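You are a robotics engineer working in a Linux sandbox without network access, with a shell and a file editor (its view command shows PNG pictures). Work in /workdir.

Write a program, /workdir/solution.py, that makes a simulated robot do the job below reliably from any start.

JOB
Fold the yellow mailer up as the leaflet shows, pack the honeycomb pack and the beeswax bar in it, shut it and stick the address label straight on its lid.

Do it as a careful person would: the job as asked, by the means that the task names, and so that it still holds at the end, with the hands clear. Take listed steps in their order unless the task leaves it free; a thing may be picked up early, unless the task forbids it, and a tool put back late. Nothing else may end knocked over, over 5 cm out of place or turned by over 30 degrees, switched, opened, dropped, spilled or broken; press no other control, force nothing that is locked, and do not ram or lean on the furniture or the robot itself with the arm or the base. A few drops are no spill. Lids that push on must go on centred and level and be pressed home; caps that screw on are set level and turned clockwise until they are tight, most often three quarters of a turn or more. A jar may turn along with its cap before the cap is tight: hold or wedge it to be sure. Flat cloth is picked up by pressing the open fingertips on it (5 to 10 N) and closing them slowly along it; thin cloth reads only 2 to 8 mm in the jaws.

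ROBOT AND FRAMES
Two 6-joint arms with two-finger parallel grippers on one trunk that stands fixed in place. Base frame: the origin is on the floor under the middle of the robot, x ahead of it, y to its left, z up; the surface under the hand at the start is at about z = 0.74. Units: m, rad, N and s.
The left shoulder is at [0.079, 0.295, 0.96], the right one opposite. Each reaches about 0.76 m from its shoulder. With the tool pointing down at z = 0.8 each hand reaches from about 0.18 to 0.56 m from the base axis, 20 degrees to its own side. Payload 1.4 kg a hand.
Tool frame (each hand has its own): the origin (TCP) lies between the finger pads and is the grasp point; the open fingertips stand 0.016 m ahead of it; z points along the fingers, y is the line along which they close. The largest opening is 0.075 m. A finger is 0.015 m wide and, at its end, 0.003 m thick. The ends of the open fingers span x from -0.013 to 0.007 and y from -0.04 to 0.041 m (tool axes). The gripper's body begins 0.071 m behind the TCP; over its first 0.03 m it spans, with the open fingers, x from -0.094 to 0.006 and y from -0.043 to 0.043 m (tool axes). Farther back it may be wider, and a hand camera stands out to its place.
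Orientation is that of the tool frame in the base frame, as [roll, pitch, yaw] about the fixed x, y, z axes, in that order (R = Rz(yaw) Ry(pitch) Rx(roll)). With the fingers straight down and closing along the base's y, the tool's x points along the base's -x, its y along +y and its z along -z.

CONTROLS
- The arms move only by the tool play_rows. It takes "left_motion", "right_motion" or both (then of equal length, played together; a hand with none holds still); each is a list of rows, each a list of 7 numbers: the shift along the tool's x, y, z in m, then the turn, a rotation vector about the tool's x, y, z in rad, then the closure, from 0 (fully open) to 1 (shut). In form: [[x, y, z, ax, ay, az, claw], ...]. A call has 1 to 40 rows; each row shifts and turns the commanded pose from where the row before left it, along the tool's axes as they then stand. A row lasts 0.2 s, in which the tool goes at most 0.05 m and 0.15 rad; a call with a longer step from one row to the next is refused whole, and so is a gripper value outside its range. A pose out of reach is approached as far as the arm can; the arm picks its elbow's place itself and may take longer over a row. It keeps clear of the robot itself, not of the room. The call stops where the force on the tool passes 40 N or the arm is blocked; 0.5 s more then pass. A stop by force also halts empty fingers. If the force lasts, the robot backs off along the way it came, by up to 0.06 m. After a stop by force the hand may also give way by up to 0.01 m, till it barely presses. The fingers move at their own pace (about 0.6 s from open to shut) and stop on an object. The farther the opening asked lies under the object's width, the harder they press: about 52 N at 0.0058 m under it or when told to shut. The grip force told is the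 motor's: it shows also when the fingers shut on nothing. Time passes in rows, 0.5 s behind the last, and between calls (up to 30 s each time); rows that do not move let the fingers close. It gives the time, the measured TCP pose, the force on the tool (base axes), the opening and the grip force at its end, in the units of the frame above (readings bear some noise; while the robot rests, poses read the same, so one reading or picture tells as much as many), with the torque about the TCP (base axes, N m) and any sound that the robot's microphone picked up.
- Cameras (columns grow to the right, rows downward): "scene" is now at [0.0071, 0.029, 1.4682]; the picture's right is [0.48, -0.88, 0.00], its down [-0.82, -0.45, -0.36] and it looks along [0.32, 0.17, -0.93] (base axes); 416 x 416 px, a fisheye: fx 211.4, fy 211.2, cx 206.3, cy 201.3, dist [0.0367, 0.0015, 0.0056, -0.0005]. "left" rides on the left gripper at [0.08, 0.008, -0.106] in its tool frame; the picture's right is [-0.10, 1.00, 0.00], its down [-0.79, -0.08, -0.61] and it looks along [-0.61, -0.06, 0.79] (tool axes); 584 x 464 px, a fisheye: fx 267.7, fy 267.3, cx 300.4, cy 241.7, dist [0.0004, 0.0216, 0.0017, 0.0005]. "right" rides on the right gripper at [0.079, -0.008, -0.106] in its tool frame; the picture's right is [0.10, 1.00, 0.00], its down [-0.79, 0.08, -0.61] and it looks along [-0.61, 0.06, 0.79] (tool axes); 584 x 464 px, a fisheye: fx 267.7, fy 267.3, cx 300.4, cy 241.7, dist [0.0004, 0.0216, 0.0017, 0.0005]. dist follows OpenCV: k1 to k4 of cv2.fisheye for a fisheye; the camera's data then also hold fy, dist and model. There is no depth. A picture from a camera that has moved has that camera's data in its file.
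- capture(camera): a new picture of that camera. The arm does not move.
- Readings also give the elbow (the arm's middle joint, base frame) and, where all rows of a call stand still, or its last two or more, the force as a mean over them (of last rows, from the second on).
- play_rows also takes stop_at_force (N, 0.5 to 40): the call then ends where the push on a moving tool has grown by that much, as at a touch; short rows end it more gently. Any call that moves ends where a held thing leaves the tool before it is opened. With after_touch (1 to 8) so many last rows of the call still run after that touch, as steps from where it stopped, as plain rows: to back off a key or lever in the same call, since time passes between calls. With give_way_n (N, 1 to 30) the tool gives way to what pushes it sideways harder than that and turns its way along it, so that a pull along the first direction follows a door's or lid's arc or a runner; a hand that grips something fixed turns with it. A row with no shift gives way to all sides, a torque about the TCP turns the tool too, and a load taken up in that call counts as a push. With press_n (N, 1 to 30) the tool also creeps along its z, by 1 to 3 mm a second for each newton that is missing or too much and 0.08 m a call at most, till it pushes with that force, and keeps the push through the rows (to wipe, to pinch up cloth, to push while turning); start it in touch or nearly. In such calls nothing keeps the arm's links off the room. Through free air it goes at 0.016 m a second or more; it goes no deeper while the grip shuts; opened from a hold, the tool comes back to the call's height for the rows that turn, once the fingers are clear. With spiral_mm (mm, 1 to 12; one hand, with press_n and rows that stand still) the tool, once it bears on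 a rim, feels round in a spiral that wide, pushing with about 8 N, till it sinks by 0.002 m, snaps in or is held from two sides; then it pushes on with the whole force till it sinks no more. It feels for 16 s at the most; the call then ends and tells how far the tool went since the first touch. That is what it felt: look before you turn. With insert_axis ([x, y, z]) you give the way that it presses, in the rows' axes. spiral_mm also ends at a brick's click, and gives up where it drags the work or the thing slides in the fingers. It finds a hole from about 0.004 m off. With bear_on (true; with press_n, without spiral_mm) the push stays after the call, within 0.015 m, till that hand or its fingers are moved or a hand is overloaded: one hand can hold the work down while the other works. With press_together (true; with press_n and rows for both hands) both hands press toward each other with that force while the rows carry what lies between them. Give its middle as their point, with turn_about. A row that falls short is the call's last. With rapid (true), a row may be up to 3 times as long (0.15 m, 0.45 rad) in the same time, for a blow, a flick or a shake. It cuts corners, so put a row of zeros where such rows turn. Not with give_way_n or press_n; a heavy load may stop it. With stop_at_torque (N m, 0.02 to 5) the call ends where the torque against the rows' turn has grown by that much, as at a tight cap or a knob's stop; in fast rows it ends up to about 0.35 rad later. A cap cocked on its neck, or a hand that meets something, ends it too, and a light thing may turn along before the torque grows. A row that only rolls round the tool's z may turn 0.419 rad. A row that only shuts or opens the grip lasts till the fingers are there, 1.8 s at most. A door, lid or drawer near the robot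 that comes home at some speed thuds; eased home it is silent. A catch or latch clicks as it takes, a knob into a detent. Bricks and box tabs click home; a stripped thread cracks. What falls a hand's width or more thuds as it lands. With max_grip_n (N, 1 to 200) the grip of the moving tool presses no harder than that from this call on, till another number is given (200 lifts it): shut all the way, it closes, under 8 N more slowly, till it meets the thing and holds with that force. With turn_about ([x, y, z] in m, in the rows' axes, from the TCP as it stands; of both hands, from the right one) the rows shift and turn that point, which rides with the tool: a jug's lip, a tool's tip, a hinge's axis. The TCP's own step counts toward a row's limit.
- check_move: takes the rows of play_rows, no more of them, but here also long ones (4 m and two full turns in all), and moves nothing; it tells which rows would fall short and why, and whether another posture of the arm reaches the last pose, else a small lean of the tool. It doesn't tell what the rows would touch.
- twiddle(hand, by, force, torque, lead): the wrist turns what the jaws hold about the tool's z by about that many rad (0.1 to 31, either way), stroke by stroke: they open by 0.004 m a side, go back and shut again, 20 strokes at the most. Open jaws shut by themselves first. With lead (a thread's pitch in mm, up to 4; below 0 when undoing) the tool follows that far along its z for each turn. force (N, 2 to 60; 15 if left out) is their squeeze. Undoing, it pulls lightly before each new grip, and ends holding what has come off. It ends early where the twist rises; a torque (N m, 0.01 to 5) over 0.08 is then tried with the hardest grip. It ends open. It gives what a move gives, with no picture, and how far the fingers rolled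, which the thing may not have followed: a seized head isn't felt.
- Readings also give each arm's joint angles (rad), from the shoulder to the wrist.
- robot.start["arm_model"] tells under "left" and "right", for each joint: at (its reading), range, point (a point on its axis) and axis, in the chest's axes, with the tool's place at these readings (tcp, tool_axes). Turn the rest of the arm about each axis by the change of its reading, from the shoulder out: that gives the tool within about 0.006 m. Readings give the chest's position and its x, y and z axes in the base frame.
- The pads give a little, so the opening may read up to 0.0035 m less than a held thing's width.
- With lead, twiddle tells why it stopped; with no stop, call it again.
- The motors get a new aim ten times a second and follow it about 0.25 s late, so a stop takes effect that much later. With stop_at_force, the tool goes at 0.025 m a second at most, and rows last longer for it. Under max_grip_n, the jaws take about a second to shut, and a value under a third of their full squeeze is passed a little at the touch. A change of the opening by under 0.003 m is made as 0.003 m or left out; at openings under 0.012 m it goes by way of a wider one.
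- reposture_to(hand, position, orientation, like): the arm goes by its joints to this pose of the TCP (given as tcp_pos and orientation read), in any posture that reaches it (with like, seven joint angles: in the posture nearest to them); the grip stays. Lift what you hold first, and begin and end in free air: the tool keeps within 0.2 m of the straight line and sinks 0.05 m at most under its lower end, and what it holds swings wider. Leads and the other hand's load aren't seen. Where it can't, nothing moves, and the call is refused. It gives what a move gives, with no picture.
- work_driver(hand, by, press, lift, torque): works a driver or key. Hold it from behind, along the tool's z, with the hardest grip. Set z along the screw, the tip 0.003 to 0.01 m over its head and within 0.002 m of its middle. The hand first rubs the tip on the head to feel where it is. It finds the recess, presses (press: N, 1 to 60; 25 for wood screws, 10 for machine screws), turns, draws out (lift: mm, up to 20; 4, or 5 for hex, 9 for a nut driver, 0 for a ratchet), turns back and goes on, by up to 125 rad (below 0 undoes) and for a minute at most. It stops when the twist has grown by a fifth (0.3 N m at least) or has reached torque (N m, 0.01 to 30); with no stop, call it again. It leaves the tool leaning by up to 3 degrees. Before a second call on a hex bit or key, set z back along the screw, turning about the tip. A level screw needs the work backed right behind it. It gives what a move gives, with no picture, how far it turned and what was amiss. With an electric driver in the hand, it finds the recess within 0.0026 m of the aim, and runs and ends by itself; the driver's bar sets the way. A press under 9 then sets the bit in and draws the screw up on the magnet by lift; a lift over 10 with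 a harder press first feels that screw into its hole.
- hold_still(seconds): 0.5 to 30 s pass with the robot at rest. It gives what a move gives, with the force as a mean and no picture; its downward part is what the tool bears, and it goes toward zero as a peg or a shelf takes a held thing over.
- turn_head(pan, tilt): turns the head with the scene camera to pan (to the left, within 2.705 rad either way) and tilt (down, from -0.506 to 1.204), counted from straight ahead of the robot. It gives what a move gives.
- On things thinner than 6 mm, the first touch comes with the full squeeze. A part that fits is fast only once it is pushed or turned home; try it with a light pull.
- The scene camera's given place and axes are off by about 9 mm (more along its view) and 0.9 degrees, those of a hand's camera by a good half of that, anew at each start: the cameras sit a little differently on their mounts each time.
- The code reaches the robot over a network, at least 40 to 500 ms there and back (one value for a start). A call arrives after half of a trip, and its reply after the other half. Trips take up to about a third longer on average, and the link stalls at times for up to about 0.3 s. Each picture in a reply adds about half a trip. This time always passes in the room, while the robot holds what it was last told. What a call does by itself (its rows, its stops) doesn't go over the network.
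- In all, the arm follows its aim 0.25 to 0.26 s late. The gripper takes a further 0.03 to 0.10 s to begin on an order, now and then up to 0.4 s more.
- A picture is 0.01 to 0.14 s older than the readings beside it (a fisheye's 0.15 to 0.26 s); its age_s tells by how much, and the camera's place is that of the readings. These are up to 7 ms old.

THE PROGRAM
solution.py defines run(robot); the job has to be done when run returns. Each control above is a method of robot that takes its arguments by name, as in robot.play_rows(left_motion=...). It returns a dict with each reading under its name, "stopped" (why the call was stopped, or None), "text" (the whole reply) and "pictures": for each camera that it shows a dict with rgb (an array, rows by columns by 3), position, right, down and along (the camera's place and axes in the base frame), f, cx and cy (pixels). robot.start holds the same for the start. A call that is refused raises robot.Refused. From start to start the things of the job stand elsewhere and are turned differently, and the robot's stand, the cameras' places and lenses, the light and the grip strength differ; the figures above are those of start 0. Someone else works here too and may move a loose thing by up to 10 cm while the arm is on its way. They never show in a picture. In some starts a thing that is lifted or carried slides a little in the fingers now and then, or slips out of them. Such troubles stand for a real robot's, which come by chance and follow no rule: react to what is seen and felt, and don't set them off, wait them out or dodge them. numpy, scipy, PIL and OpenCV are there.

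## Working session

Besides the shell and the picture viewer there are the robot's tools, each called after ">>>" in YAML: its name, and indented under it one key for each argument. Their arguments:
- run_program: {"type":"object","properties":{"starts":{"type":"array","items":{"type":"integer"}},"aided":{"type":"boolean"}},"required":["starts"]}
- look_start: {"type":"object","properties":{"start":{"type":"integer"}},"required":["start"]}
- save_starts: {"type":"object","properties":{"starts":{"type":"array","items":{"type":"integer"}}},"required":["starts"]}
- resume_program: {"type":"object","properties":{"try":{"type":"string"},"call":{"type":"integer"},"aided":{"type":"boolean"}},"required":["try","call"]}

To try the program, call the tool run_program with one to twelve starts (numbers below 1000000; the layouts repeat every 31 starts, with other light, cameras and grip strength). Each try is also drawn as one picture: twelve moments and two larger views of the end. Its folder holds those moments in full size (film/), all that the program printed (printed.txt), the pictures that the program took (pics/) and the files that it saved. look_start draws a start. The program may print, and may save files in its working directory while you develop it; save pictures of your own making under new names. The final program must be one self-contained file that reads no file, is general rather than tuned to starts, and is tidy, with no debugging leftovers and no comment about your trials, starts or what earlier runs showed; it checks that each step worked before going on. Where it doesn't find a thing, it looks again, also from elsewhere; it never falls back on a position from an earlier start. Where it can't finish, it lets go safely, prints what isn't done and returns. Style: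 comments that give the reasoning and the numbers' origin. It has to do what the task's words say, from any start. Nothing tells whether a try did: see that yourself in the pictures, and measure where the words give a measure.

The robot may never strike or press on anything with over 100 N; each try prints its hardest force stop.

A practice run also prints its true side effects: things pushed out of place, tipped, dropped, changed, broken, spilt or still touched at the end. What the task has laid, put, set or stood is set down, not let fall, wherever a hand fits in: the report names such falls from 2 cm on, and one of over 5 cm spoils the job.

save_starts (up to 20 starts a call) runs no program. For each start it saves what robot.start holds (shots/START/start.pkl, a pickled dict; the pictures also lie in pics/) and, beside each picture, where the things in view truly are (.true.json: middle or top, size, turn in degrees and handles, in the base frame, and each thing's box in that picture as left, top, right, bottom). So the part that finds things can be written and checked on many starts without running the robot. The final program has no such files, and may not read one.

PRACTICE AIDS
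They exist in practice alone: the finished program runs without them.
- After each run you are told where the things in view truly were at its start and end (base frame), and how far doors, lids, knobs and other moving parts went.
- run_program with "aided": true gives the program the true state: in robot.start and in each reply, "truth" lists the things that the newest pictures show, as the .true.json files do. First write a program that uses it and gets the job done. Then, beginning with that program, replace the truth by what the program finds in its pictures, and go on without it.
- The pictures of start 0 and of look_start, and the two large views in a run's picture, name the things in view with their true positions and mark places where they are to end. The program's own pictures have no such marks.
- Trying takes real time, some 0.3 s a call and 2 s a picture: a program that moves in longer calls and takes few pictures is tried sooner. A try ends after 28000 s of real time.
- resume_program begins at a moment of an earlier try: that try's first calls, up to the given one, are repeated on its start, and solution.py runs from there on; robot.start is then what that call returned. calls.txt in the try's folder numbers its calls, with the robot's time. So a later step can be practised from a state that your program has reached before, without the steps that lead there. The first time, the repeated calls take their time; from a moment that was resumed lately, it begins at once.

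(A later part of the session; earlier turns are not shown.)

```bash
cd /workdir/dev; cat p_see.py p_plan.py
```

```text
# A raster over the table, on which pictures and shapes are compared: rows run along x, columns along y.
CELL = 0.0025
CORNER = np.array([0.05, -0.85])
RASTER = np.stack(np.meshgrid(np.arange(400), np.arange(680), indexing="ij"), -1) * CELL + CORNER


def cells(xy):
    """Column and row of places on the table."""
    return ((xy - CORNER) / CELL)[..., ::-1]


def fill(shapes):
    """The cells inside some convex shapes, each given by points on the table."""
    mask = np.zeros(RASTER.shape[:2], np.uint8)
    for shape in shapes:
        cv2.fillConvexPoly(mask, cv2.convexHull(np.int32(cells(shape[:, :2]) * 16)), 1, shift=4)
    return mask > 0


def distance(mask):
    return np.minimum(cv2.distanceTransform(np.uint8(~mask), cv2.DIST_L2, 5) * CELL, 9)


def grown(mask, by):
    return distance(mask) <= by


def warmth(rgb):
    return (rgb[..., 0] - rgb[..., 2]) / (rgb.sum(-1) + 30)


class View:
    """A picture and the true place of its camera. Things are found by their outlines against the blue table."""

    def __init__(self, picture, p, R):
        self.lens, self.p, self.R = picture, p, R
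        rgb = cv2.GaussianBlur(picture["rgb"].astype(np.float32), (0, 0), 0.7)
        # The bluest pixels are the table's; giving it one colour takes the camera's cast and brightness out.
        # The warmth is then -0.13 for the table, -0.05 to 0 for grey and white, and 0.22 for yellow.
        warm = warmth(rgb)
        rgb *= [105, 130, 160] / np.median(rgb[warm < np.percentile(warm, 2) + 0.03], axis=0)
        warm, light = warmth(rgb), rgb.mean(-1)
        # Only white is bright in all three colours. A closing takes out the label's print, which would pass for its edge.
        self.warm, self.paper = warm, cv2.morphologyEx(rgb.min(-1), cv2.MORPH_CLOSE, cv2.getStructuringElement(cv2.MORPH_ELLIPSE, (7, 7)))
        table, yellow = (warm < -0.085) & (light < 190), warm > 0.1
        kinds = {"yellow": (yellow, table), "pale": (~table & (light > 105), table), "dark": (~table & ~yellow & (light < 125), table),
                 "white": (self.paper > 165, self.paper < 155)}
        # 1 where a pixel has the colour of that kind of thing, -1 where it has that of its background
        self.signs = {kind: np.float32(inside) - outside for kind, (inside, outside) in kinds.items()}
        self.maps = {}

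    def project(self, points):
        d = (points - self.p) @ self.R
        r = np.hypot(d[..., 0], d[..., 1]) + 1e-9
        angle = np.arctan2(r, d[..., 2])
        scale = angle * np.polyval([*self.lens["dist"][::-1], 1], angle ** 2) / r
        return d[..., :2] * scale[..., None] * [self.lens["f"], self.lens["fy"]] + [self.lens["cx"], self.lens["cy"]]

    def shadow(self, points):
        """Where the rays through some points meet the table."""
        d = points - self.p
        return self.p[:2] + d[..., :2] * (TABLE - self.p[2]) / np.minimum(d[..., 2:], -0.01)

    def pixels(self, image, uv):
        return cv2.remap(image, np.float32(uv), None, cv2.INTER_LINEAR)

    def map(self, kind):
        if kind not in self.maps:
            self.maps[kind] = self.pixels(self.signs[kind], self.project(np.dstack([RASTER, np.full(RASTER.shape[:2], TABLE)])))
        return self.maps[kind]

    def covers(self, *things):
        """The cells of the raster that some things hide from this camera."""
        return fill(self.shadow(body) for thing in things for body in thing.bodies())

    def agreement(self, box):
        """The area of yellow less that of the table within the mailer's silhouette, in square cm."""
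        return self.map("yellow")[self.covers(box)].sum() * CELL ** 2 * 1e4

    def misses(self, thing):
        """How much of the table shows well inside a thing's silhouette, in square cm. Hands in the way do not count."""
        return np.sum(self.map("yellow")[~grown(~self.covers(thing), 0.008)] < -0.5) * CELL ** 2 * 1e4

    def match(self, thing, kind, reach, turns, known=()):
        """Slide and turn a thing's silhouette to where it is filled and has background all round: the thing there, and a score up to 1."""
        pad = int(reach / CELL)
        signs = np.pad(np.where(grown(self.covers(*known), 0.004), np.float32(-1), self.map(kind)) if known else self.map(kind), pad)
        best = (-1, thing)
        for turn in turns:
            inside = self.covers(thing.at(thing.x, thing.y, thing.yaw + turn))
            if not inside.any():
                continue
            near = grown(inside, 0.012)
            col, row, width, height = cv2.boundingRect(np.uint8(near))
            template = (inside / inside.sum() - (near & ~inside) / (near & ~inside).sum())[row:row + height, col:col + width]
            scores = cv2.matchTemplate(signs[row:row + height + 2 * pad, col:col + width + 2 * pad], np.float32(template / 2), cv2.TM_CCORR)
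            _, score, _, (dy, dx) = cv2.minMaxLoc(scores)
            if score > best[0]:
                best = (score, thing.at(thing.x + (dx - pad) * CELL, thing.y + (dy - pad) * CELL, thing.yaw + turn))
        return best[1], best[0]

    def outline(self, bodies):
        """Points on the silhouette of some convex bodies, as mixtures of their corners, and the outward normals in the picture."""
        corners = np.vstack(bodies)
        flat, uv = self.shadow(corners), self.project(corners)
        firsts = np.cumsum([0] + [len(body) for body in bodies])
        hulls = [a + cv2.convexHull(np.float32(flat[a:b] * 1000), returnPoints=False)[:, 0] for a, b in zip(firsts, firsts[1:])]
        tail, head = np.concatenate(hulls), np.concatenate([np.roll(hull, -1) for hull in hulls])
        side = (flat[head] - flat[tail]) @ [[0, -1], [1, 0]]
        side /= np.linalg.norm(side, axis=1, keepdims=True) + 1e-12
        counts = np.minimum(np.linalg.norm(uv[head] - uv[tail], axis=1) // 3, 30).astype(int)
        edge = np.repeat(np.arange(len(tail)), counts)
        mix = np.zeros((len(edge), len(corners)))
        mix[range(len(edge)), head[edge]] = along = np.concatenate([(np.arange(n) + 0.5) / max(n, 1) for n in counts])
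        mix[range(len(edge)), tail[edge]] = 1 - along
        points = mix @ corners
        # a point counts where no other body lies within three pixels of it
        beyond = self.shadow(points) + side[edge] * 3 * np.linalg.norm(points - self.p, axis=1, keepdims=True) / self.lens["f"]
        outside = beyond @ side.T > np.sum(flat[tail] * side, 1)
        free = np.logical_or.reduceat(outside, np.cumsum([0] + [len(hull) for hull in hulls[:-1]]), axis=1).all(1)
        at = self.project(points)
        normal = (self.project(points + 1e-3 * (corners[head] - corners[tail])[edge]) - at) @ [[0, 1], [-1, 0]]
        return mix[free], at[free], (normal / np.linalg.norm(normal, axis=1, keepdims=True))[free]

    def edges(self, at, normal, kind, radius):
        """Along each normal, how far off the step from the thing's colour to its background lies, and whether there is one."""
        steps = np.arange(-radius - 3, radius + 3.1, 0.5)
        uv = at[:, None] + steps[:, None] * normal[:, None]
        # shade and shadows change the warmth little; only the white label is better told by its brightness
        value, sign = self.pixels(self.paper if kind == "white" else self.warm, uv), self.pixels(self.signs[kind], uv)
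        slope = (value[:, 4:-8] - value[:, 8:-4]) * (1 - 0.5 * np.abs(steps[6:-6]) / radius)
        slope *= (sign[:, 1:-11] > 0.5) & (sign[:, 11:-1] < -0.5)
        k = slope.argmax(1)
        window = value[np.arange(len(k))[:, None], k[:, None] + np.arange(13)]
        # the edge lies where a sharp step would hold the same amount of the thing's colour
        share = (window - window[:, -1:]) / np.maximum(window[:, :1] - window[:, -1:], 1e-6)
        return steps[k] + (np.clip(share, 0, 1).sum(1) - 0.5) / 2, slope.max(1) > 0

    def fit(self, make, spread, kind, radii):
        """Fit the bodies make(x) to the picture, with x expected about 0 within spread. Gives x, its information
        matrix, and the part of the outline that was found where the fit puts it."""
        spread = np.r_[spread, 0.5]
        x, H, found = np.zeros(len(spread)), np.eye(len(spread)), 0.0
        for radius in radii:
            mix, at, normal = self.outline(make(x[:-1] * spread[:-1]))
            if len(at) == 0:
                break
            off, seen = self.edges(at, normal, kind, radius)
            # the last unknown is a bias in pixels, by which blur and shading move all edges outward
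            J = [np.sum((self.project(mix @ np.vstack(make(((x + dx) * spread)[:-1]))) - at) * normal, 1) / 0.01 for dx in np.eye(len(x))[:-1] * 0.01]
            J = np.c_[np.transpose(J), np.full(len(at), spread[-1])][seen]
            off, step = off[seen] - x[-1] * spread[-1], np.zeros(len(x))
            for scale in np.geomspace(radius, max(radius / 6, 0.6), 6):
                weight = 1 / (1 + ((off - J @ step) / scale) ** 2) ** 2
                H = J.T @ (J * weight[:, None]) + np.eye(len(x))
                step = np.linalg.solve(H, J.T @ (off * weight) - x)
            x, found = x + step, np.sum(np.abs(off - J @ step) < 1.5) / len(at)
        return (x * spread)[:-1], np.linalg.inv((np.linalg.inv(H) * np.outer(spread, spread))[:-1, :-1]), found

    def refine(self, thing, kind, loose=None, radii=(5, 3, 2)):
        """The thing's place by its edges. loose: the creases that are fitted too, with the doubt about each in degrees."""
        loose = loose or {}
        moved = lambda x: thing.at(thing.x + x[0], thing.y + x[1], thing.yaw + x[2], **{n: thing.angles[n] + d for n, d in zip(loose, x[3:])})
        x, _, found = self.fit(lambda x: moved(x).bodies(), [0.01, 0.01, 8, *loose.values()], kind, radii)
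        return moved(x), found


class Eyes:
    """Takes pictures, and learns from the flat blank where the cameras and the hands truly are."""

    # The errors to expect. Of an arm: joint offsets, turn and shift of its foot, turn and shift of its camera.
    ARM = np.repeat([0.03, 0.02, 0.003, 0.008, 0.004], [6, 3, 3, 3, 3])
    HEAD = np.array([0.012, 0.012, 0.012, 0.006, 0.006, 0.009])
    # what that leaves unexplained in one picture: sag and play of the joints
    PLAY = np.repeat([0.002, 0.0007], 3)

    def __init__(self, rig):
        self.rig = rig
        self.head = np.zeros(6)
        self.blanks, self.sights = [], []

    def place(self, camera, picture, q, err):
        """The camera's true place and axes, for given errors."""
        p, R = np.array(picture["position"]), Rotation.from_matrix(np.c_[picture["right"], picture["down"], picture["along"]]).as_matrix()
        if camera == "scene":
            return p + R @ err[3:], R @ rot(err[:3])
        arm = self.rig.arms[camera]
        (p0, R0), (p1, R1) = arm.chain(q)[:2], arm.true_chain(q, err)[:2]
        return p1 + R1 @ (R0.T @ (p - p0) + err[15:]), R1 @ rot(err[12:15]) @ R0.T @ R

    def view(self, camera="scene"):
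        picture, arm = self.rig.robot.capture(camera=camera)["pictures"][camera], self.rig.arms.get(camera)
        q = arm.exact_q() if arm else None
        view = View(picture, *self.place(camera, picture, q, arm.err if arm else self.head))
        view.source = (camera, picture, q)
        return view

    def sight(self, view):
        """Note where a camera stands as told by the newest blank's outline. Tells whether the blank was seen well."""
        blank = self.blanks[-1]
        seen, _ = view.match(blank, "yellow", 0.04, range(-9, 10, 3))
        bodies = seen.bodies()
        # to turn and shift the camera is to move the blank the other way
        x, H, found = view.fit(lambda x: [(body - view.p - x[3:]) @ rot(x[:3]) + view.p for body in bodies],
                               np.repeat([0.04, 0.012], 3), "yellow", (20, 12, 7, 4, 2, 2))
        good = found > 0.3
        if good:
            weights = np.linalg.cholesky(np.linalg.inv(np.linalg.inv(H) * 4 + np.diag(self.PLAY ** 2))).T
            self.sights.append((view.source, len(self.blanks) - 1, seen, view.p + x[3:], rot(x[:3]) @ view.R, weights))
        return good

    def calibrate(self):
        """The errors of both arms and the head's camera, and the blank's places, that explain all sights best."""
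        spread = np.r_[self.ARM, self.ARM, self.HEAD, [0.03, 0.03, 3] * len(self.blanks)]
        start = np.r_[np.zeros(42), np.ravel([(b.x, b.y, b.yaw) for b in self.blanks])]

        def misfit(x):
            v = start + x * spread
            errors, out = dict(left=v[:18], right=v[18:36], scene=v[36:42]), [x]
            for (camera, picture, q), k, seen, p, R, weights in self.sights:
                blank = Box(*v[42 + 3 * k:45 + 3 * k])
                p1, R1 = self.place(camera, picture, q, errors[camera])
                out.append(weights @ np.r_[rotvec(seen.R @ blank.R.T @ R1 @ R.T), seen.p(*blank.local(p1)) - p])
            return np.concatenate(out)

        # the problem is nearly linear, so one Jacobian serves; reweighting keeps a bad sight from pulling
        x = (np.r_[self.rig.arms["left"].err, self.rig.arms["right"].err, self.head, start[42:]] - start) / spread
        off = misfit(x)
        J = np.transpose([(misfit(x + dx) - off) / 0.01 for dx in np.eye(len(x)) * 0.01])
        for turn in range(8):
            weight = np.r_[np.ones(len(x)), np.repeat(1 / (1 + np.mean(off[len(x):].reshape(-1, 6) ** 2, 1) * (turn > 1) / 4), 6)]
            x = x - np.linalg.solve(J.T @ (J * weight[:, None]), J.T @ (off * weight))
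            off = misfit(x)
        v = start + x * spread
        self.rig.arms["left"].err, self.rig.arms["right"].err, self.head = v[:18], v[18:36], v[36:42]
        self.blanks = [Box(*pose) for pose in v[42:].reshape(-1, 3)]
        self.res = off[len(v):].reshape(-1, 6)  # dev


def patches(*rectangles):
    """Points 10 mm apart over some rectangles (x from, x to, y from, y to)."""
    return np.vstack([block(np.linspace(x0, x1, int(abs(x1 - x0) / 10) + 2), np.linspace(y0, y1, int((y1 - y0) / 10) + 2), [0])
                      for x0, x1, y0, y1 in rectangles])


def look_up(image, points):
    col, row = np.moveaxis(np.round(cells(points[..., :2])).astype(int), -1, 0)
    return image[np.clip(row, 0, image.shape[0] - 1), np.clip(col, 0, image.shape[1] - 1)]


def placed(points, box):
    return points @ box.R.T / 1000 + box.p(0, 0, 0)


# The room that each part of the work takes, in the mailer's axes: the card, and the parts of a hand that are lower than the
# feeder's top (on the right) or the goods' (on the left). The figures follow from the hand's shape and its aims.
BLANK = np.vstack([np.linspace([*a, 0], [*b, 0], 5) for *_, outline in PANELS.values() for a, b in zip(outline, outline[1:] + outline[:1])])
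FLAT_WORK = np.r_[BLANK, patches((140, 213, 60, 185), (-272, -218, -45, 50), (-190, -140, 60, 145))]
ROLL_WORK = patches((-130, 330, -65, 60), (220, 300, -168, -65), (218, 264, 60, 95))
LID_WORK = patches((-150, 150, -90, 90))
# The blank turns about a point 50 mm behind the floor's middle, where its enclosing circle is least.
PIVOT = np.array([0, 50, 0])


class Table:
    """The table's top and what stands on it besides the things of the job, as the scene camera shows it."""

    def __init__(self, view, known):
        opened = lambda mask: grown(~grown(~mask, 0.007), 0.007)
        blue = view.map("yellow") < -0.5
        _, parts, stats, _ = cv2.connectedComponentsWithStats(np.uint8(opened(blue)))
        top = fill([RASTER[blue & (parts > 0) & (stats[parts, cv2.CC_STAT_AREA] * CELL ** 2 > 0.01)]])
        self.inside = distance(~top)
        # card may hang over the front edge; behind the table's middle, whatever is not blue may be the leaflet
        self.other = opened(~blue & ~grown(view.covers(*known), 0.012) & (top | (RASTER[..., 0] > 0.5)))
        rim = RASTER[::4, ::4][(self.other & grown(~self.other, 0.012) & (RASTER[..., 0] < 0.8))[::4, ::4]]
        self.wall = np.vstack([np.c_[rim, np.full(len(rim), TABLE + z)] for z in np.arange(0, 0.28, 0.012)])

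    def clearance(self, things):
        """How far each cell is from the nearest obstacle; below 0 inside one."""
        taken = self.other | fill(body for thing in things for body in thing.bodies())
        return distance(taken) - distance(~taken)

    def station(self, work, fixed, loose, near, spread):
        """A place for the mailer, its front toward the robot: near a wanted one, with room for the work and on the table."""
        free, goods = self.clearance(fixed), [distance(fill(thing.bodies())) for thing in loose]

        def cost(box):
            points = placed(work, box)
            short = max(0.018 - look_up(free, points).min(), 0.025 - look_up(self.inside, box.p(0, -81, 0)), 0)
            return (np.sum(((np.array([box.x, box.y]) - near) / spread) ** 2) + (short / 0.004) ** 2
                    + sum(0.7 * (look_up(good, points).min() < 0.025) for good in goods))

        return min((Box(x, y, -90) for x in np.arange(0.38, 0.451, 0.005) for y in np.arange(-0.12, 0.261, 0.005)), key=cost)


class Route:
    """The cheapest ways to slide and turn the flat blank to a goal, on a grid of 2 cm and 10 degrees."""

    STEP = np.array([0.02, 0.02, 10])
    MOVES = np.array([move for move in np.ndindex(3, 3, 3) if move != (1, 1, 1)]) - 1
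    # a turn of 10 degrees takes the fingertips about 3 cm
    LENGTHS = np.linalg.norm(MOVES * [0.02, 0.02, 0.03], axis=1)

    def __init__(self, table, fixed, loose, goal):
        self.goal, self.first = goal, np.r_[goal.p(*PIVOT)[:2], goal.yaw] - self.STEP * [10, 18, 0]
        free, goods = table.clearance(fixed), distance(fill(body for thing in loose for body in thing.bodies()))
        middles = (np.stack(np.meshgrid(range(21), range(37), indexing="ij"), -1) * 0.02 + self.first[:2])
        cost = np.zeros((21, 37, 36))
        for k in range(36):
            points = middles[:, :, None] + ((BLANK - PIVOT) @ rz(goal.yaw + 10 * k).T)[:, :2] / 1000
            near = np.maximum(0.045 - look_up(free, points).min(2), 0) / 0.01
            hanging = np.maximum(np.mean(look_up(table.inside, points) == 0, 2) - 0.05, 0) / 0.05
            far = np.maximum(np.linalg.norm((middles - [0.43, 0]) * [1, 0.5], axis=2) - 0.08, 0) / 0.03
            cost[..., k] = 1 + near ** 3 + 1000 * np.mean(look_up(free, points) <= 0, 2) + hanging ** 2 + far ** 2 + (look_up(goods, points).min(2) < 0.03)
        cost[[0, -1]] = cost[:, [0, -1]] = 1e6
        self.cost, self.togo = cost, np.full(cost.shape, np.inf)
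        self.togo[10, 18, 0] = 0
        for _ in range(70):
            for move, length in zip(self.MOVES, self.LENGTHS):
                self.togo = np.minimum(self.togo, np.roll(self.togo, -move, (0, 1, 2)) + cost * length)

    def poses(self, box):
        """The blank's poses from where it is to the goal."""
        here = np.r_[box.p(*PIVOT)[:2], box.yaw]
        node, path = np.clip(np.round((here - self.first) / self.STEP).astype(int), [1, 1, -999], [19, 35, 999]), [here]
        index = lambda node: tuple(np.transpose(node % self.cost.shape))
        while self.togo[index(node)] > 0:
            node = node + self.MOVES[np.argmin(self.togo[index(node + self.MOVES)] + self.cost[index(node)] * self.LENGTHS)]
            path.append(self.first + node * self.STEP)
        path = np.array(path[:max(len(path) - 1, 1)] + [self.first + node * self.STEP])
        path[1:-1] = (path[:-2] + path[1:-1] + path[2:]) / 3
        return [box.at(*(np.array([x, y]) - (rz(yaw) @ PIVOT)[:2] / 1000), yaw) for x, y, yaw in path]
```

```bash
cd /workdir/dev; cat p_work.py p_run.py x_dev.py
```

```text
OTHER = {"left": "right", "right": "left"}
# the front edge of the robot's trunk, on which the arms stand
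TRUNK = skin(block((0.1, 0.14), (-0.4, 0.4), (0.85, 0.9)), 0.015)
# Of each thing: its size in mm, the height it lies at, its kind of colour, and the side of the table where the search begins.
THINGS = {"feeder": ((120, 112, 76), TABLE, "dark", -0.3), "label": ((50, 80, 0.2), TABLE + 0.0755, "white", -0.3),
          "bar": ((75, 32, 20), TABLE, "yellow", 0.3), "pack": ((84, 57, 27), TABLE, "pale", 0.3)}


def gap(points, tree):
    return min(tree.query(points, distance_upper_bound=0.04)[0].min(), 0.04)


def near(a, b, metres, degrees, symmetry=360):
    """Whether two poses lie within some distance and angle of each other."""
    return np.hypot(a.x - b.x, a.y - b.y) < metres and abs((a.yaw - b.yaw + symmetry / 2) % symmetry - symmetry / 2) < degrees


class Room:
    """How much room a hand has, as a part of what it needs: 38 mm to the robot, 10 mm to card and things, 15 mm over the table."""

    def __init__(self, arm, hard, soft):
        self.arm = arm
        self.hard, self.soft = cKDTree(np.vstack([TRUNK] + hard)), cKDTree(np.vstack([TRUNK] + soft))

    def at(self, q, claw, tips=True):
        """Without tips, the fingers' ends may come down to the table."""
        points = self.arm.shape(q, claw)
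        low = points[:, 2] if tips else points[np.linalg.norm(points - self.arm.aim_at(q, claw).p, axis=1) > 0.06, 2]
        return min(gap(points, self.hard) / 0.038, gap(points, self.soft) / 0.01, (low.min() - TABLE) / 0.015)

    def best(self, choices, aims=lambda choice: choice, least=-1.0):
        """The first of the choices whose aims are all in reach and have room, else the one that has most."""
        best = (least, None)
        for choice in choices:
            room = 1.0
            for aim in aims(choice):
                q = self.arm.posture(aim)
                room = min(room, least if q is None else self.at(q, aim.claw, False))
                if room <= best[0]:
                    break
            if room > best[0]:
                best = (room, choice)
            if room >= 1:
                break
        if best[0] < 0.8: print("tight", self.arm.name, round(best[0], 2))  # dev
        if best[1] is None:
            raise Upset(f"the {self.arm.name} hand does not reach there")
        return best[1]


class Worker:
    """What all steps need: moving through free air, pressing, pinching, and knowing where things are."""

    def __init__(self, robot):
        self.rig = Rig(robot)
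        self.arms = self.rig.arms
        self.eyes = Eyes(self.rig)
        # only the middle of the first search: the blank is looked for within 35 cm of it, turned any way
        self.box = Box(0.45, 0, 0)
        # the part of its silhouette that the mailer left unfilled at the last look, in square cm
        self.misfit = 0.0
        self.things = {}
        # where each hand took up what it carries
        self.origins = {}
        self.table = None

    def room(self, hand, folds=(), beside=None, but=()):
        """The room left by the things and the card (but for those named), by the card in further states (folds),
        and by the other hand at some aims (beside)."""
        other = self.arms[OTHER[hand]]
        beside = [other.aim] if beside is None else beside
        soft = [fold if isinstance(fold, np.ndarray) else self.box.standing(fold, but) for fold in (None, *folds)]
        soft += [thing.points() for name, thing in self.things.items() if name not in but]
        return Room(self.arms[hand], [other.sweep(beside)] if beside else [], soft + ([self.table.wall] if self.table else []))

    def travel(self, hand, goal, rest=0):
        """Go through free air. Lines between postures stay in reach; detours lead over the top or round by the shoulder."""
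        arm, room, out = self.arms[hand], self.room(hand), -SIGN[hand]
        start = arm.aim
        posture = lambda aim, q=arm.q_home: arm.solve(aim.tip(), aim.R, q)[0]
        first, last = arm.q_goal, posture(goal)
        enough = min(1, room.at(first, start.claw) * 0.9, room.at(last, goal.claw) * 0.9)
        lifts = np.array([(0, 0, 0), (0, 0, 0.06), (0, 0, 0.13), (-0.05, out * 0.06, 0.08), (0, out * 0.12, 0.1), (0, 0, 0.22)])
        outs, ins = [posture(start.but(lift), first) for lift in lifts], [posture(goal.but(lift), last) for lift in lifts]
        middles = [[]] + [[posture(Aim([0.33, out * 0.33, TABLE + z], DOWN, 0))] for z in (0.16, 0.26)]
        routes = [[first, a] + middle + [b, last] for a in outs for b in ins for middle in middles]
        known = {}

        def leg(a, b):
            if (id(a), id(b)) not in known:
                postures = np.linspace(a, b, int(np.abs(b - a).max() / 0.05) + 2)
                known[id(a), id(b)] = min(room.at(q, start.claw if a is first else goal.claw) for q in postures)
            return known[id(a), id(b)]

        best = (-np.inf, None)
        for route in sorted(routes, key=lambda route: np.linalg.norm(np.diff(route, axis=0), axis=1).sum()):
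            least = np.inf
            for a, b in zip(route, route[1:]):
                least = min(least, leg(a, b))
                if least <= best[0]:
                    break
            else:
                best = (least, route)
                if least >= enough:
                    break
        if best[0] < enough: print("tight travel", hand, round(best[0], 2), round(enough, 2))  # dev
        path = []
        for a, b in zip(best[1], best[1][1:]):
            p, q = arm.aim_at(a, 0), arm.aim_at(b, 0)
            rows = max(np.linalg.norm(q.p - p.p) / 0.04, np.linalg.norm(rotvec(p.R.T @ q.R)) / 0.125, np.abs(b - a).max() / 0.15)
            path += [arm.aim_at(q, start.claw if a is first else goal.claw) for q in np.linspace(a, b, int(np.ceil(rows - 0.02)) + 1)[1:]]
        self.rig.go(hand, *path, goal, step=0.049, turn=0.148, rest=rest)

    def touch(self, hand, aim):
        """Come down on something, and give the shift from the aim to its true height. The calibration leaves up to 5 mm of doubt
        about that. The arm yields 0.7 mm to a newton, and the hand another 0.2 mm, which the readings do not show."""
        arm = self.arms[hand]
        self.rig.go(hand, aim.but(UP * 0.004), aim.but(-UP * 0.004), step=0.004, rest=1)
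        # in free air the reading stays within 4 N and the hand within 4 mm of its aim
        if arm.force[2] < 7 and arm.where()[2] - arm.aim.p[2] < 0.0055:
            self.rig.go(hand, aim.but(-UP * 0.008), rest=1)
        self.show("touch", hand)  # dev
        return UP * (arm.where()[2] - aim.p[2] + 0.0002 * arm.force[2])

    def press(self, hand, aim, force):
        """Touch first, then bear on: a fingertip that is loaded in the air runs sideways."""
        arm = self.arms[hand]
        self.rig.go(hand, aim.but(self.touch(hand, aim) - UP * 0.0002 * force, push=-UP * force), rest=1)
        self.show("press", hand)  # dev
        # a hand that leans bends more than is allowed for
        if arm.force[2] < 0.9 * force:
            self.rig.go(hand, arm.aim.but(push=-UP * min(2.1 * force - arm.force[2], 1.5 * force)), rest=1)
            self.show("more", hand)  # dev

    def pressing(self, hand, points):
        """Ways to press on some points with the lowest corner of the shut fingertips, upright hands first."""
        turns = [tool(rz(yaw) @ Y, rz(yaw) @ -X, lean, pitch) for yaw in sorted(range(-120, 121, 20), key=lambda yaw: abs(yaw - 10 * SIGN[hand]))
                 for pitch in (0, 15, 30, 42) for lean in (0, -15, 15, -30, 30, -42, 42)]
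        return [[Aim(p, R, 1, corner(R)) for p in points] for R in sorted(turns, key=lambda R: round(R[2, 2], 3)) if R[2, 2] < -0.63]

    def pinch(self, hand, aim, depth=0.03, shut=None):
        """Come along the fingers, and shut them on card."""
        self.travel(hand, aim.but(-aim.R[:, 2] * depth))
        self.confirm()
        self.rig.go(hand, aim, step=0.015)
        self.rig.go(hand, shut or aim.but(claw=1), rest=1)
        self.show("pinched", hand)  # dev
        self.check_pinch(hand)

    def check_pinch(self, hand):
        # card of 2.6 mm reads 1.3 to 2.5 mm, since the pads give
        if self.arms[hand].width < 0.0007:
            raise Upset(f"the {hand} hand has no card between its fingers")

    def let_go(self, hand, depth=0.045):
        aim = self.arms[hand].aim
        aim = aim.but(claw=min(aim.claw, claw(25)), push=np.zeros(3), twist=np.zeros(3))
        self.rig.go(hand, aim, rest=2, max_grip_n=200)
        self.rig.go(hand, aim.but(-aim.R[:, 2] * depth), step=0.02)

    def stow(self, *hands):
        """Let go of the card, and take the hands out of the scene camera's view of the table."""
        for hand in hands or HANDS:
            with contextlib.suppress(Upset):
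                self.withdraw(hand)
            # a hand that has met something on the way backs off from there and looks for another way
            if hand in self.rig.blocked:
                self.withdraw(hand)

    def withdraw(self, hand):
        arm, aside = self.arms[hand], Aim([0.22, -SIGN[hand] * 0.52, 0.97], rz(-SIGN[hand] * 40) @ DOWN, 1)
        blocked = hand in self.rig.blocked
        self.rig.blocked.discard(hand)
        if (blocked or arm.aim.claw == 1) and arm.width > 0.0007 and not len(arm.load):
            self.let_go(hand)
        elif blocked or arm.aim.push.any():
            slack = arm.aim.but(push=np.zeros(3))
            self.rig.go(hand, slack, slack.but(-slack.R[:, 2] * 0.01 + UP * 0.015))
        if not np.allclose(arm.aim.p, aside.p, atol=0.03):
            self.travel(hand, aside)

    def give_up(self):
        """Take back what is carried, let go, and get out of the way."""
        for hand, arm in self.arms.items():
            with contextlib.suppress(Upset, self.rig.robot.Refused):
                if len(arm.load):
                    self.travel(hand, self.origins[hand].but(UP * 0.02))
                    self.rig.go(hand, self.origins[hand], step=0.005, rest=1)
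                    arm.load = Arm.load
                    self.rig.go(hand, arm.aim.but(claw=0), arm.aim.but(UP * 0.05, claw=0), step=0.01, max_grip_n=200)
                self.stow(hand)

    def views(self):
        """Pictures of the table to search in: straight ahead, then with the head turned other ways."""
        self.stow()
        yield self.eyes.view()
        for pan, tilt in ((0.5, 1.1), (-0.5, 1.1), (0, 0.9)):
            self.rig.robot.turn_head(pan=pan, tilt=tilt)
            self.rig.wait(0.5)
            view = self.eyes.view()
            self.rig.robot.turn_head(pan=0, tilt=1.2)
            yield view

    def locate(self, view, box, *wider):
        """The mailer in a picture: where it was, or else in ever wider searches (metres, degrees). Gives it and the part of its outline that was found."""
        loose = {name: 8 for name, angle in box.angles.items() if angle}
        best, found = view.refine(box, "yellow", loose)
        for reach, turn in ((0.13, 35), *wider):
            other, better = view.refine(view.match(box, "yellow", reach, range(-turn, turn + 1, 5))[0], "yellow", loose, (8, 5, 3, 2))
            if better > 1.2 * found:
                best, found = other, better
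            if found > 0.7:
                break
        return box.at(best.x, best.y, best.yaw), found

    def glance(self, view, others=(), wider=()):
        """Find the mailer, folded as is thought unless one of some other states fills its silhouette better by 5 square cm. Tells whether it was seen."""
        fits = [self.locate(view, self.box.at(self.box.x, self.box.y, self.box.yaw, **state), *wider) for state in ({}, *others)]
        gains = [view.agreement(box) + 5 * (k == 0) for k, (box, _) in enumerate(fits)]
        box, found = fits[np.argmax(gains)]
        self.seen(view, box, found, gains)  # dev
        if found > 0.35:
            self.box, self.misfit = box, view.misses(box)
        return found > 0.35

    def look(self, *others):
        """Find the mailer and whatever else has been moved. Gives the picture."""
        for view in self.views():
            # the folded box looks much the same from behind, so only the flat blank is tried all the way round
            if self.glance(view, others, [(0.35, 80 if self.box.angles["back"] else 180)]):
                gone = [name for name, thing in self.things.items() if thing.base == TABLE and view.misses(thing) > 4]
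                for name in gone + ["label"] * ("feeder" in gone and "label" in self.things):
                    self.find(name, view)
                return view
        raise Unfinished("the mailer was not found")

    def moved(self):
        """The mailer may have been moved while a hand was on its way."""
        return self.eyes.view().misses(self.box) > self.misfit + 4

    def confirm(self):
        if self.moved():
            raise Upset("the mailer is not where it was")

    def spot(self, view, name, reach):
        """A thing's place in one picture, or None."""
        size, base, kind, side = THINGS[name]
        known = [] if name == "label" else [self.box] + [thing for other, thing in self.things.items() if other != name]
        thing, _ = view.match(self.things.get(name, Thing(0.45, side, 0, size, base)), kind, reach, range(0, 180, 10), known)
        # the silhouette changes with the place, so it is drawn anew where the thing was found
        thing, score = view.match(thing, kind, 0.04, range(-8, 9, 4), known)
        thing, found = view.refine(thing, kind, radii=(5, 3, 2) if view.source[0] == "scene" else (12, 7, 4, 2))
        self.spotted(view, name, thing, score, found)  # dev
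        return thing if score > 0.42 and found > 0.25 else None

    def find(self, name, view=None):
        for view in itertools.chain([view] if view else [], self.views()):
            thing = self.spot(view, name, 0.4)
            if thing:
                self.things[name] = thing
                return thing
        raise Unfinished(f"the {name} was not found")

    def viewpoints(self, hand, count):
        """Postures of many kinds from which a hand's camera sees the blank in the half of its picture that the fingers leave free."""
        arm, room, middle, chosen = self.arms[hand], self.room(hand), self.box.p(*PIVOT), []
        out = np.degrees(np.arctan2(*(middle - arm.point[0])[1::-1]))
        for turn, lean, pitch, back in qmc.Halton(4, seed=len(self.eyes.sights)).random(300):
            R = rz(out + 160 * turn - 80) @ tool(Y, -X, 70 * lean - 35, 45 * pitch)
            aim = Aim(middle - R @ (unit([-0.35, 0, 1]) * (0.22 + 0.11 * back) + [0.08, 0, -0.122]), R, 1)
            q = arm.posture(aim)
            if q is not None and aim.p[2] > TABLE + 0.07 and room.at(q, 1) >= 1:
                chosen.append((q, aim))
                if len(chosen) == count:
                    break
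        while chosen:
            chosen.sort(key=lambda choice: np.abs(choice[0] - arm.q_goal).max())
            yield chosen.pop(0)[1]

    def calibrate(self, count):
        """The readings are some degrees off. The blank's known outline, seen from many postures, tells by how much."""
        eyes, todo, view = self.eyes, list(HANDS), self.look()
        eyes.blanks.append(self.box)
        eyes.sight(view)
        for _ in range(5):
            hand, before, first = todo[0], self.box, len(eyes.sights)
            for aim in self.viewpoints(hand, count):
                self.travel(hand, aim, rest=1)
                eyes.sight(eyes.view(hand))
            view = self.look()
            # the pictures count only if the blank has lain still meanwhile
            if near(before, self.box, 0.004, 1) and len(eyes.sights) >= first + count // 2:
                todo.pop(0)
            else:
                del eyes.sights[first:]
                eyes.blanks.append(self.box)
            eyes.sight(view)
            if not todo:
                eyes.calibrate()
                for arm in self.arms.values():
                    arm.aim = arm.aim_at(arm.q_goal, arm.aim.claw)
                self.box = eyes.blanks[-1]
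                return
        raise Unfinished("the hands' cameras did not see the blank well")


def run(robot):
    job = Job(robot)
    steps = job.steps()
    for k, (_, step) in enumerate(steps):
        try:
            step()
        except (Upset, Unfinished, robot.Refused) as trouble:
            print(f"Stopped: {trouble}. Not done: {'; '.join(name for name, _ in steps[k:])}.")
            job.give_up()
            return
    print("The mailer is folded, packed, shut and labelled.")

import time, pickle, os, base64, io, zlib, traceback
np.set_printoptions(precision=1, suppress=True, linewidth=170)
_log=open('log.txt','w')
def print(*a):
    _log.write(' '.join(str(x) for x in a)+'\n'); _log.flush()
def pname(n):
    n=n[14:]
    return {'front wall':'front','back wall':'back','tuck flap':'tuck'}.get(n) or n.replace('lid wing','wing').replace('wall top','top').replace(' wall','')
def short(n): return n if ' ' not in n else n[0].upper()+''.join(w[0] for w in n.split()[1:])
n4=1
class Dev:
    gauge=(0j,1+0j); things={}; first=0; true=None; shown={}; rec=[]; calls=0; job=None; extra=''
def read_truth(reply):
    T=reply.get('truth')
    if not T: return
    if Dev.true is None: Dev.true=Box(0,0,0)
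    T=[dict(t) for t in T]
    for t in T:
        for k in('centre','pivot'):
            if k in t: c=Dev.gauge[0]+Dev.gauge[1]*complex(*t[k][:2]); t[k]=[round(float(c.real),3+(n4)),round(float(c.imag),3+n4),t[k][2]]
        if 'yaw' in t: t['yaw']=round(float(t['yaw']+np.degrees(np.angle(Dev.gauge[1]))),1)
    B=Dev.true; P=[];Q=[]
    for t in T:
        if t['name']=='yellow mailer': B.x,B.y=t['centre'][:2]; B.yaw=t['yaw']; B.tilt=t['tilt']; P.append((0,0)); Q.append(t['centre'][:2])
        elif 'now' in t: B.angles[pname(t['name'])]=t['now']
        else:
            for n in THINGS:
                if t['name'].endswith(n) and 'centre' in t:
                    o=Dev.things.get(n); Dev.things[n]=t
                    if o and n!='label' and Dev.job and n in Dev.job.things and np.linalg.norm(np.subtract(o['centre'],t['centre']))>0.012: print('  MOVED',n,o['centre'],o['yaw'],'->',t['centre'],t['yaw'],t['tilt'])
    fr=B.frames()
    for t in T:
        if 'now' in t:
            n=pname(t['name']); R,o=fr[n]; a=PANELS[n][1]
            if n in('front','back','lid','tuck') or n.split()[1] in('outer','top','inner'): P.append((R@[*a,0]+o)[:2]/1000); Q.append(t['pivot'][:2])
    if len(P)>=4:
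        P=np.array(P)@[1,1j];Q=np.array(Q)@[1,1j]; r=np.sum((Q-Q.mean())*np.conj(P-P.mean())); r/=abs(r); o=Q.mean()-r*P.mean()
        B.x,B.y,B.yaw=o.real,o.imag,np.degrees(np.angle(r))
def snap(job,q,w):
    b=Dev.true or job.box
    if b: Dev.rec.append(dict(q=q,w=w,box=(b.x,b.y,b.yaw,dict(b.angles)),tag=job.tag))
class Spy:
    def __init__(s,r): s.r=r; s.start=r.start; s.Refused=r.Refused
    def __getattr__(s,n):
        def f(**k):
            o=getattr(s.r,n)(**k); Dev.calls+=1; read_truth(o)
            for l in o['text'].split('\n'):
                if any(w in l for w in('sound','heard','click','thud','slip','left the')): print('  >>',l[:200])
            if Dev.job and n!='capture':
                for q,w in o.get('trace',[({h:np.array(o[h+'_joint angles'])[JOINTS] for h in HANDS},{h:o[h+'_grip_width'] for h in HANDS})]): snap(Dev.job,q,w)
            return o
        return f
def show(job,tag,*hands):
    B=Dev.true
    if B is None: return
    o=[f'{len(Dev.rec)-1} {tag}']; M=job.box
    for h in hands:
        a=job.arms[h]; o.append(f"{h[0]}:{M.local(a.where())} lag{M.R.T@(a.where()-a.aim.p)*1000} F{M.R.T@a.force}"+(f" w{a.width*1000:.1f} g{job.rig.reply[h+'_finger_force']:.0f}" if job.rig.reply[h+'_finger_force']>1 else ''))
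    d=M.local(B.p(0,0,0)); dy=(B.yaw-M.yaw+180)%360-180
    if np.hypot(*d[:2])>1.5 or abs(dy)>0.7: o.append(f'M({d[0]:.0f},{d[1]:.0f},{dy:.0f})')
    if getattr(B,'tilt',0): o.append(f'tilt{B.tilt}')
    for n,v in B.angles.items():
        if abs(v-Dev.shown.get(n,0))>=1.5: o.append(f'{short(n)}={v:.0f}'); Dev.shown[n]=v
    print(*o)
def spoil(job,side):
    job.spoilt=getattr(job,'spoilt',{}); n=job.spoilt[side]=job.spoilt.get(side,0)+1
    return job.rig.robot.start['time']==0 and SPOIL and n<=3 and round(job.rig.robot.start['left_tcp_pos'][0],4) in SPOIL
SPOIL=[]
Job.spoil=spoil
Job.show=show; Job.tag=''
def misses(rig,paths):
    for hand in paths:
        a=rig.arms[hand]
        if a.miss>0.002: print("out of reach",a.name,np.round(a.aim.p*1000),round(a.miss,4),np.degrees(a.q_goal))
        a.miss=0.0
Rig.misses=misses
def planned(job,view):
    print("stations",[(round(b.x,3),round(b.y,3)) for b in job.stations.values()])
    pickle.dump(dict(lens=view.lens,p=view.p,R=view.R,box=(job.box.x,job.box.y,job.box.yaw),things={n:(t.x,t.y,t.yaw,t.size,t.base) for n,t in job.things.items()}),open('plan.pkl','wb'))
Job.planned=planned
wrap=lambda a,m=360:(a+m/2)%m-m/2
def seen(job,view,box,found,gains):
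    if len(gains)>1: print('  states',np.round(np.array(gains)-gains[0]+5))
    B=Dev.true
    if B is None: print('  look',round(box.x*1000),round(box.y*1000),round(box.yaw,1),f'found{found:.2f}'); return
    e=B.local(box.p(0,0,0)); m=job.box.local(B.p(0,0,0))
    print(f'  look ({B.x*1000:.0f},{B.y*1000:.0f},{B.yaw:.0f}) err({e[0]:.1f},{e[1]:.1f},{wrap(box.yaw-B.yaw):.1f}) found{found:.2f} moved({m[0]:.0f},{m[1]:.0f},{wrap(B.yaw-job.box.yaw):.0f})',
          *[f'{short(n)}{box.angles[n]:.0f}/{B.angles[n]:.0f}' for n in PANELS if abs(box.angles[n]-B.angles[n])>8])
    Dev.views.append(dict(tag=job.tag,lens={k:v for k,v in view.lens.items()},p=view.p,R=view.R,true=(B.x,B.y,B.yaw,dict(B.angles)),belief=(job.box.x,job.box.y,job.box.yaw,dict(job.box.angles)),q={h:(a.q,a.width) for h,a in job.arms.items()}))
def spotted(job,view,name,thing,score,found):
    t=Dev.things.get(name)
    print(f'  spot {view.source[0]} {name} ({thing.x*1000:.0f},{thing.y*1000:.0f},{thing.yaw:.0f}) score{score:.2f} found{found:.2f}',
          f"err({(thing.x-t['centre'][0])*1000:.1f},{(thing.y-t['centre'][1])*1000:.1f},{wrap(thing.yaw-t['yaw'],180):.1f})" if t else '')
def measured(job,view,bodies,held,found):
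    t=Dev.things.get('label')
    print('  held',held,f'found{found:.2f}',bodies[0].mean(0)*1000,t and (t['centre'],t['yaw'],t['tilt']))
Job.seen=seen;Job.spotted=spotted;Job.measured=measured;Dev.views=[]
_cal=Job.calibrate
def calibrate(job,count):
    _cal(job,count);B=Dev.true;print('  cal',len(job.eyes.sights),'res',np.sqrt(np.mean(job.eyes.res**2)).round(2),'worst',np.sqrt(np.mean(job.eyes.res**2,1)).max().round(2))
    if B:
        r=np.exp(1j*np.radians(job.box.yaw-B.yaw));o=complex(job.box.x,job.box.y)-r*complex(B.x,B.y);print('  gauge',round((job.box.x-B.x)*1000,1),round((job.box.y-B.y)*1000,1),round(wrap(job.box.yaw-B.yaw),1))
        Dev.gauge=(o+r*Dev.gauge[0],r*Dev.gauge[1]);Dev.things={};job.rig.wait(0.5)
Job.calibrate=calibrate
class Saver(pickle.Pickler):
    def persistent_id(s,o):
        if isinstance(o,Spy): return 'robot'
        if isinstance(o,type) and globals().get(o.__name__) is o and o.__module__==Job.__module__: return o.__name__
        if isinstance(o,np.ndarray) and o.ndim==3 and o.dtype==np.uint8: return 'None'
        if isinstance(o,View): return 'None'
class Loader(pickle.Unpickler):
    def persistent_load(s,n): return s.robot if n=='robot' else globals().get(n)
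def save_state(job,name):
    f=io.BytesIO(); Saver(f).dump(dict(gauge=Dev.gauge,true=Dev.true,things=Dev.things,shown=Dev.shown,job=job))
    pickle.dump(dict(calls=Dev.calls,data=zlib.compress(f.getvalue())),open(f'state_{name}.pkl','wb'))
EXPECT=dict(rbe=['right back ear'],lbe=['left back ear'],lfe=['left front ear'],rfe=['right front ear'],front=['front'],lr=['left inner'],rr=['right inner'],rw=['right wing'],lw=['left wing'])
def run(robot):
    global RUN
    t0=time.time(); robot=Spy(robot)
    if STATE and robot.start['time']>0:
        RUN,st=STATE[min(STATE,key=lambda t:abs(t-robot.start['time']))]; st=pickle.loads(base64.b64decode(st)); L=Loader(io.BytesIO(zlib.decompress(st['data']))); L.robot=robot; d=L.load()
        Dev.gauge=d.get('gauge',Dev.gauge); Dev.first=Dev.calls=st['calls']; Dev.true,Dev.things,Dev.shown,job=d['true'],d['things'],d['shown'],d['job']
    else: job=Job(robot)
    Dev.job=job
    try:
        for name,(_,f) in zip(NAMES,job.steps()):
            if name not in RUN: continue
            save_state(job,name); job.tag=name; print('==',name,job.rig.reply['time'],Dev.calls,round(time.time()-t0)); f(); job.show('done')
            if Dev.true and name in EXPECT:
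                bad=[(k,Dev.true.angles[k]) for k in EXPECT[name] if Dev.true.angles[k]<70]
                if bad: print('FAILED',bad); break
        else: print('== DONE',job.rig.reply['time'],Dev.calls,round(time.time()-t0))
        save_state(job,'end')
    except Exception as e:
        print('FAILED',repr(e)); print(traceback.format_exc()[-900:] if not isinstance(e,(Unfinished,Upset)) else '')
    finally:
        pickle.dump(dict(rec=Dev.rec,err={h:a.err for h,a in job.arms.items()}),open('rec.pkl','wb')); pickle.dump(Dev.views,open('views.pkl','wb'))
NAMES='find bring rbe front lfe lbe rfe lr rr pack rw lw tuck close turn label'.split()
```

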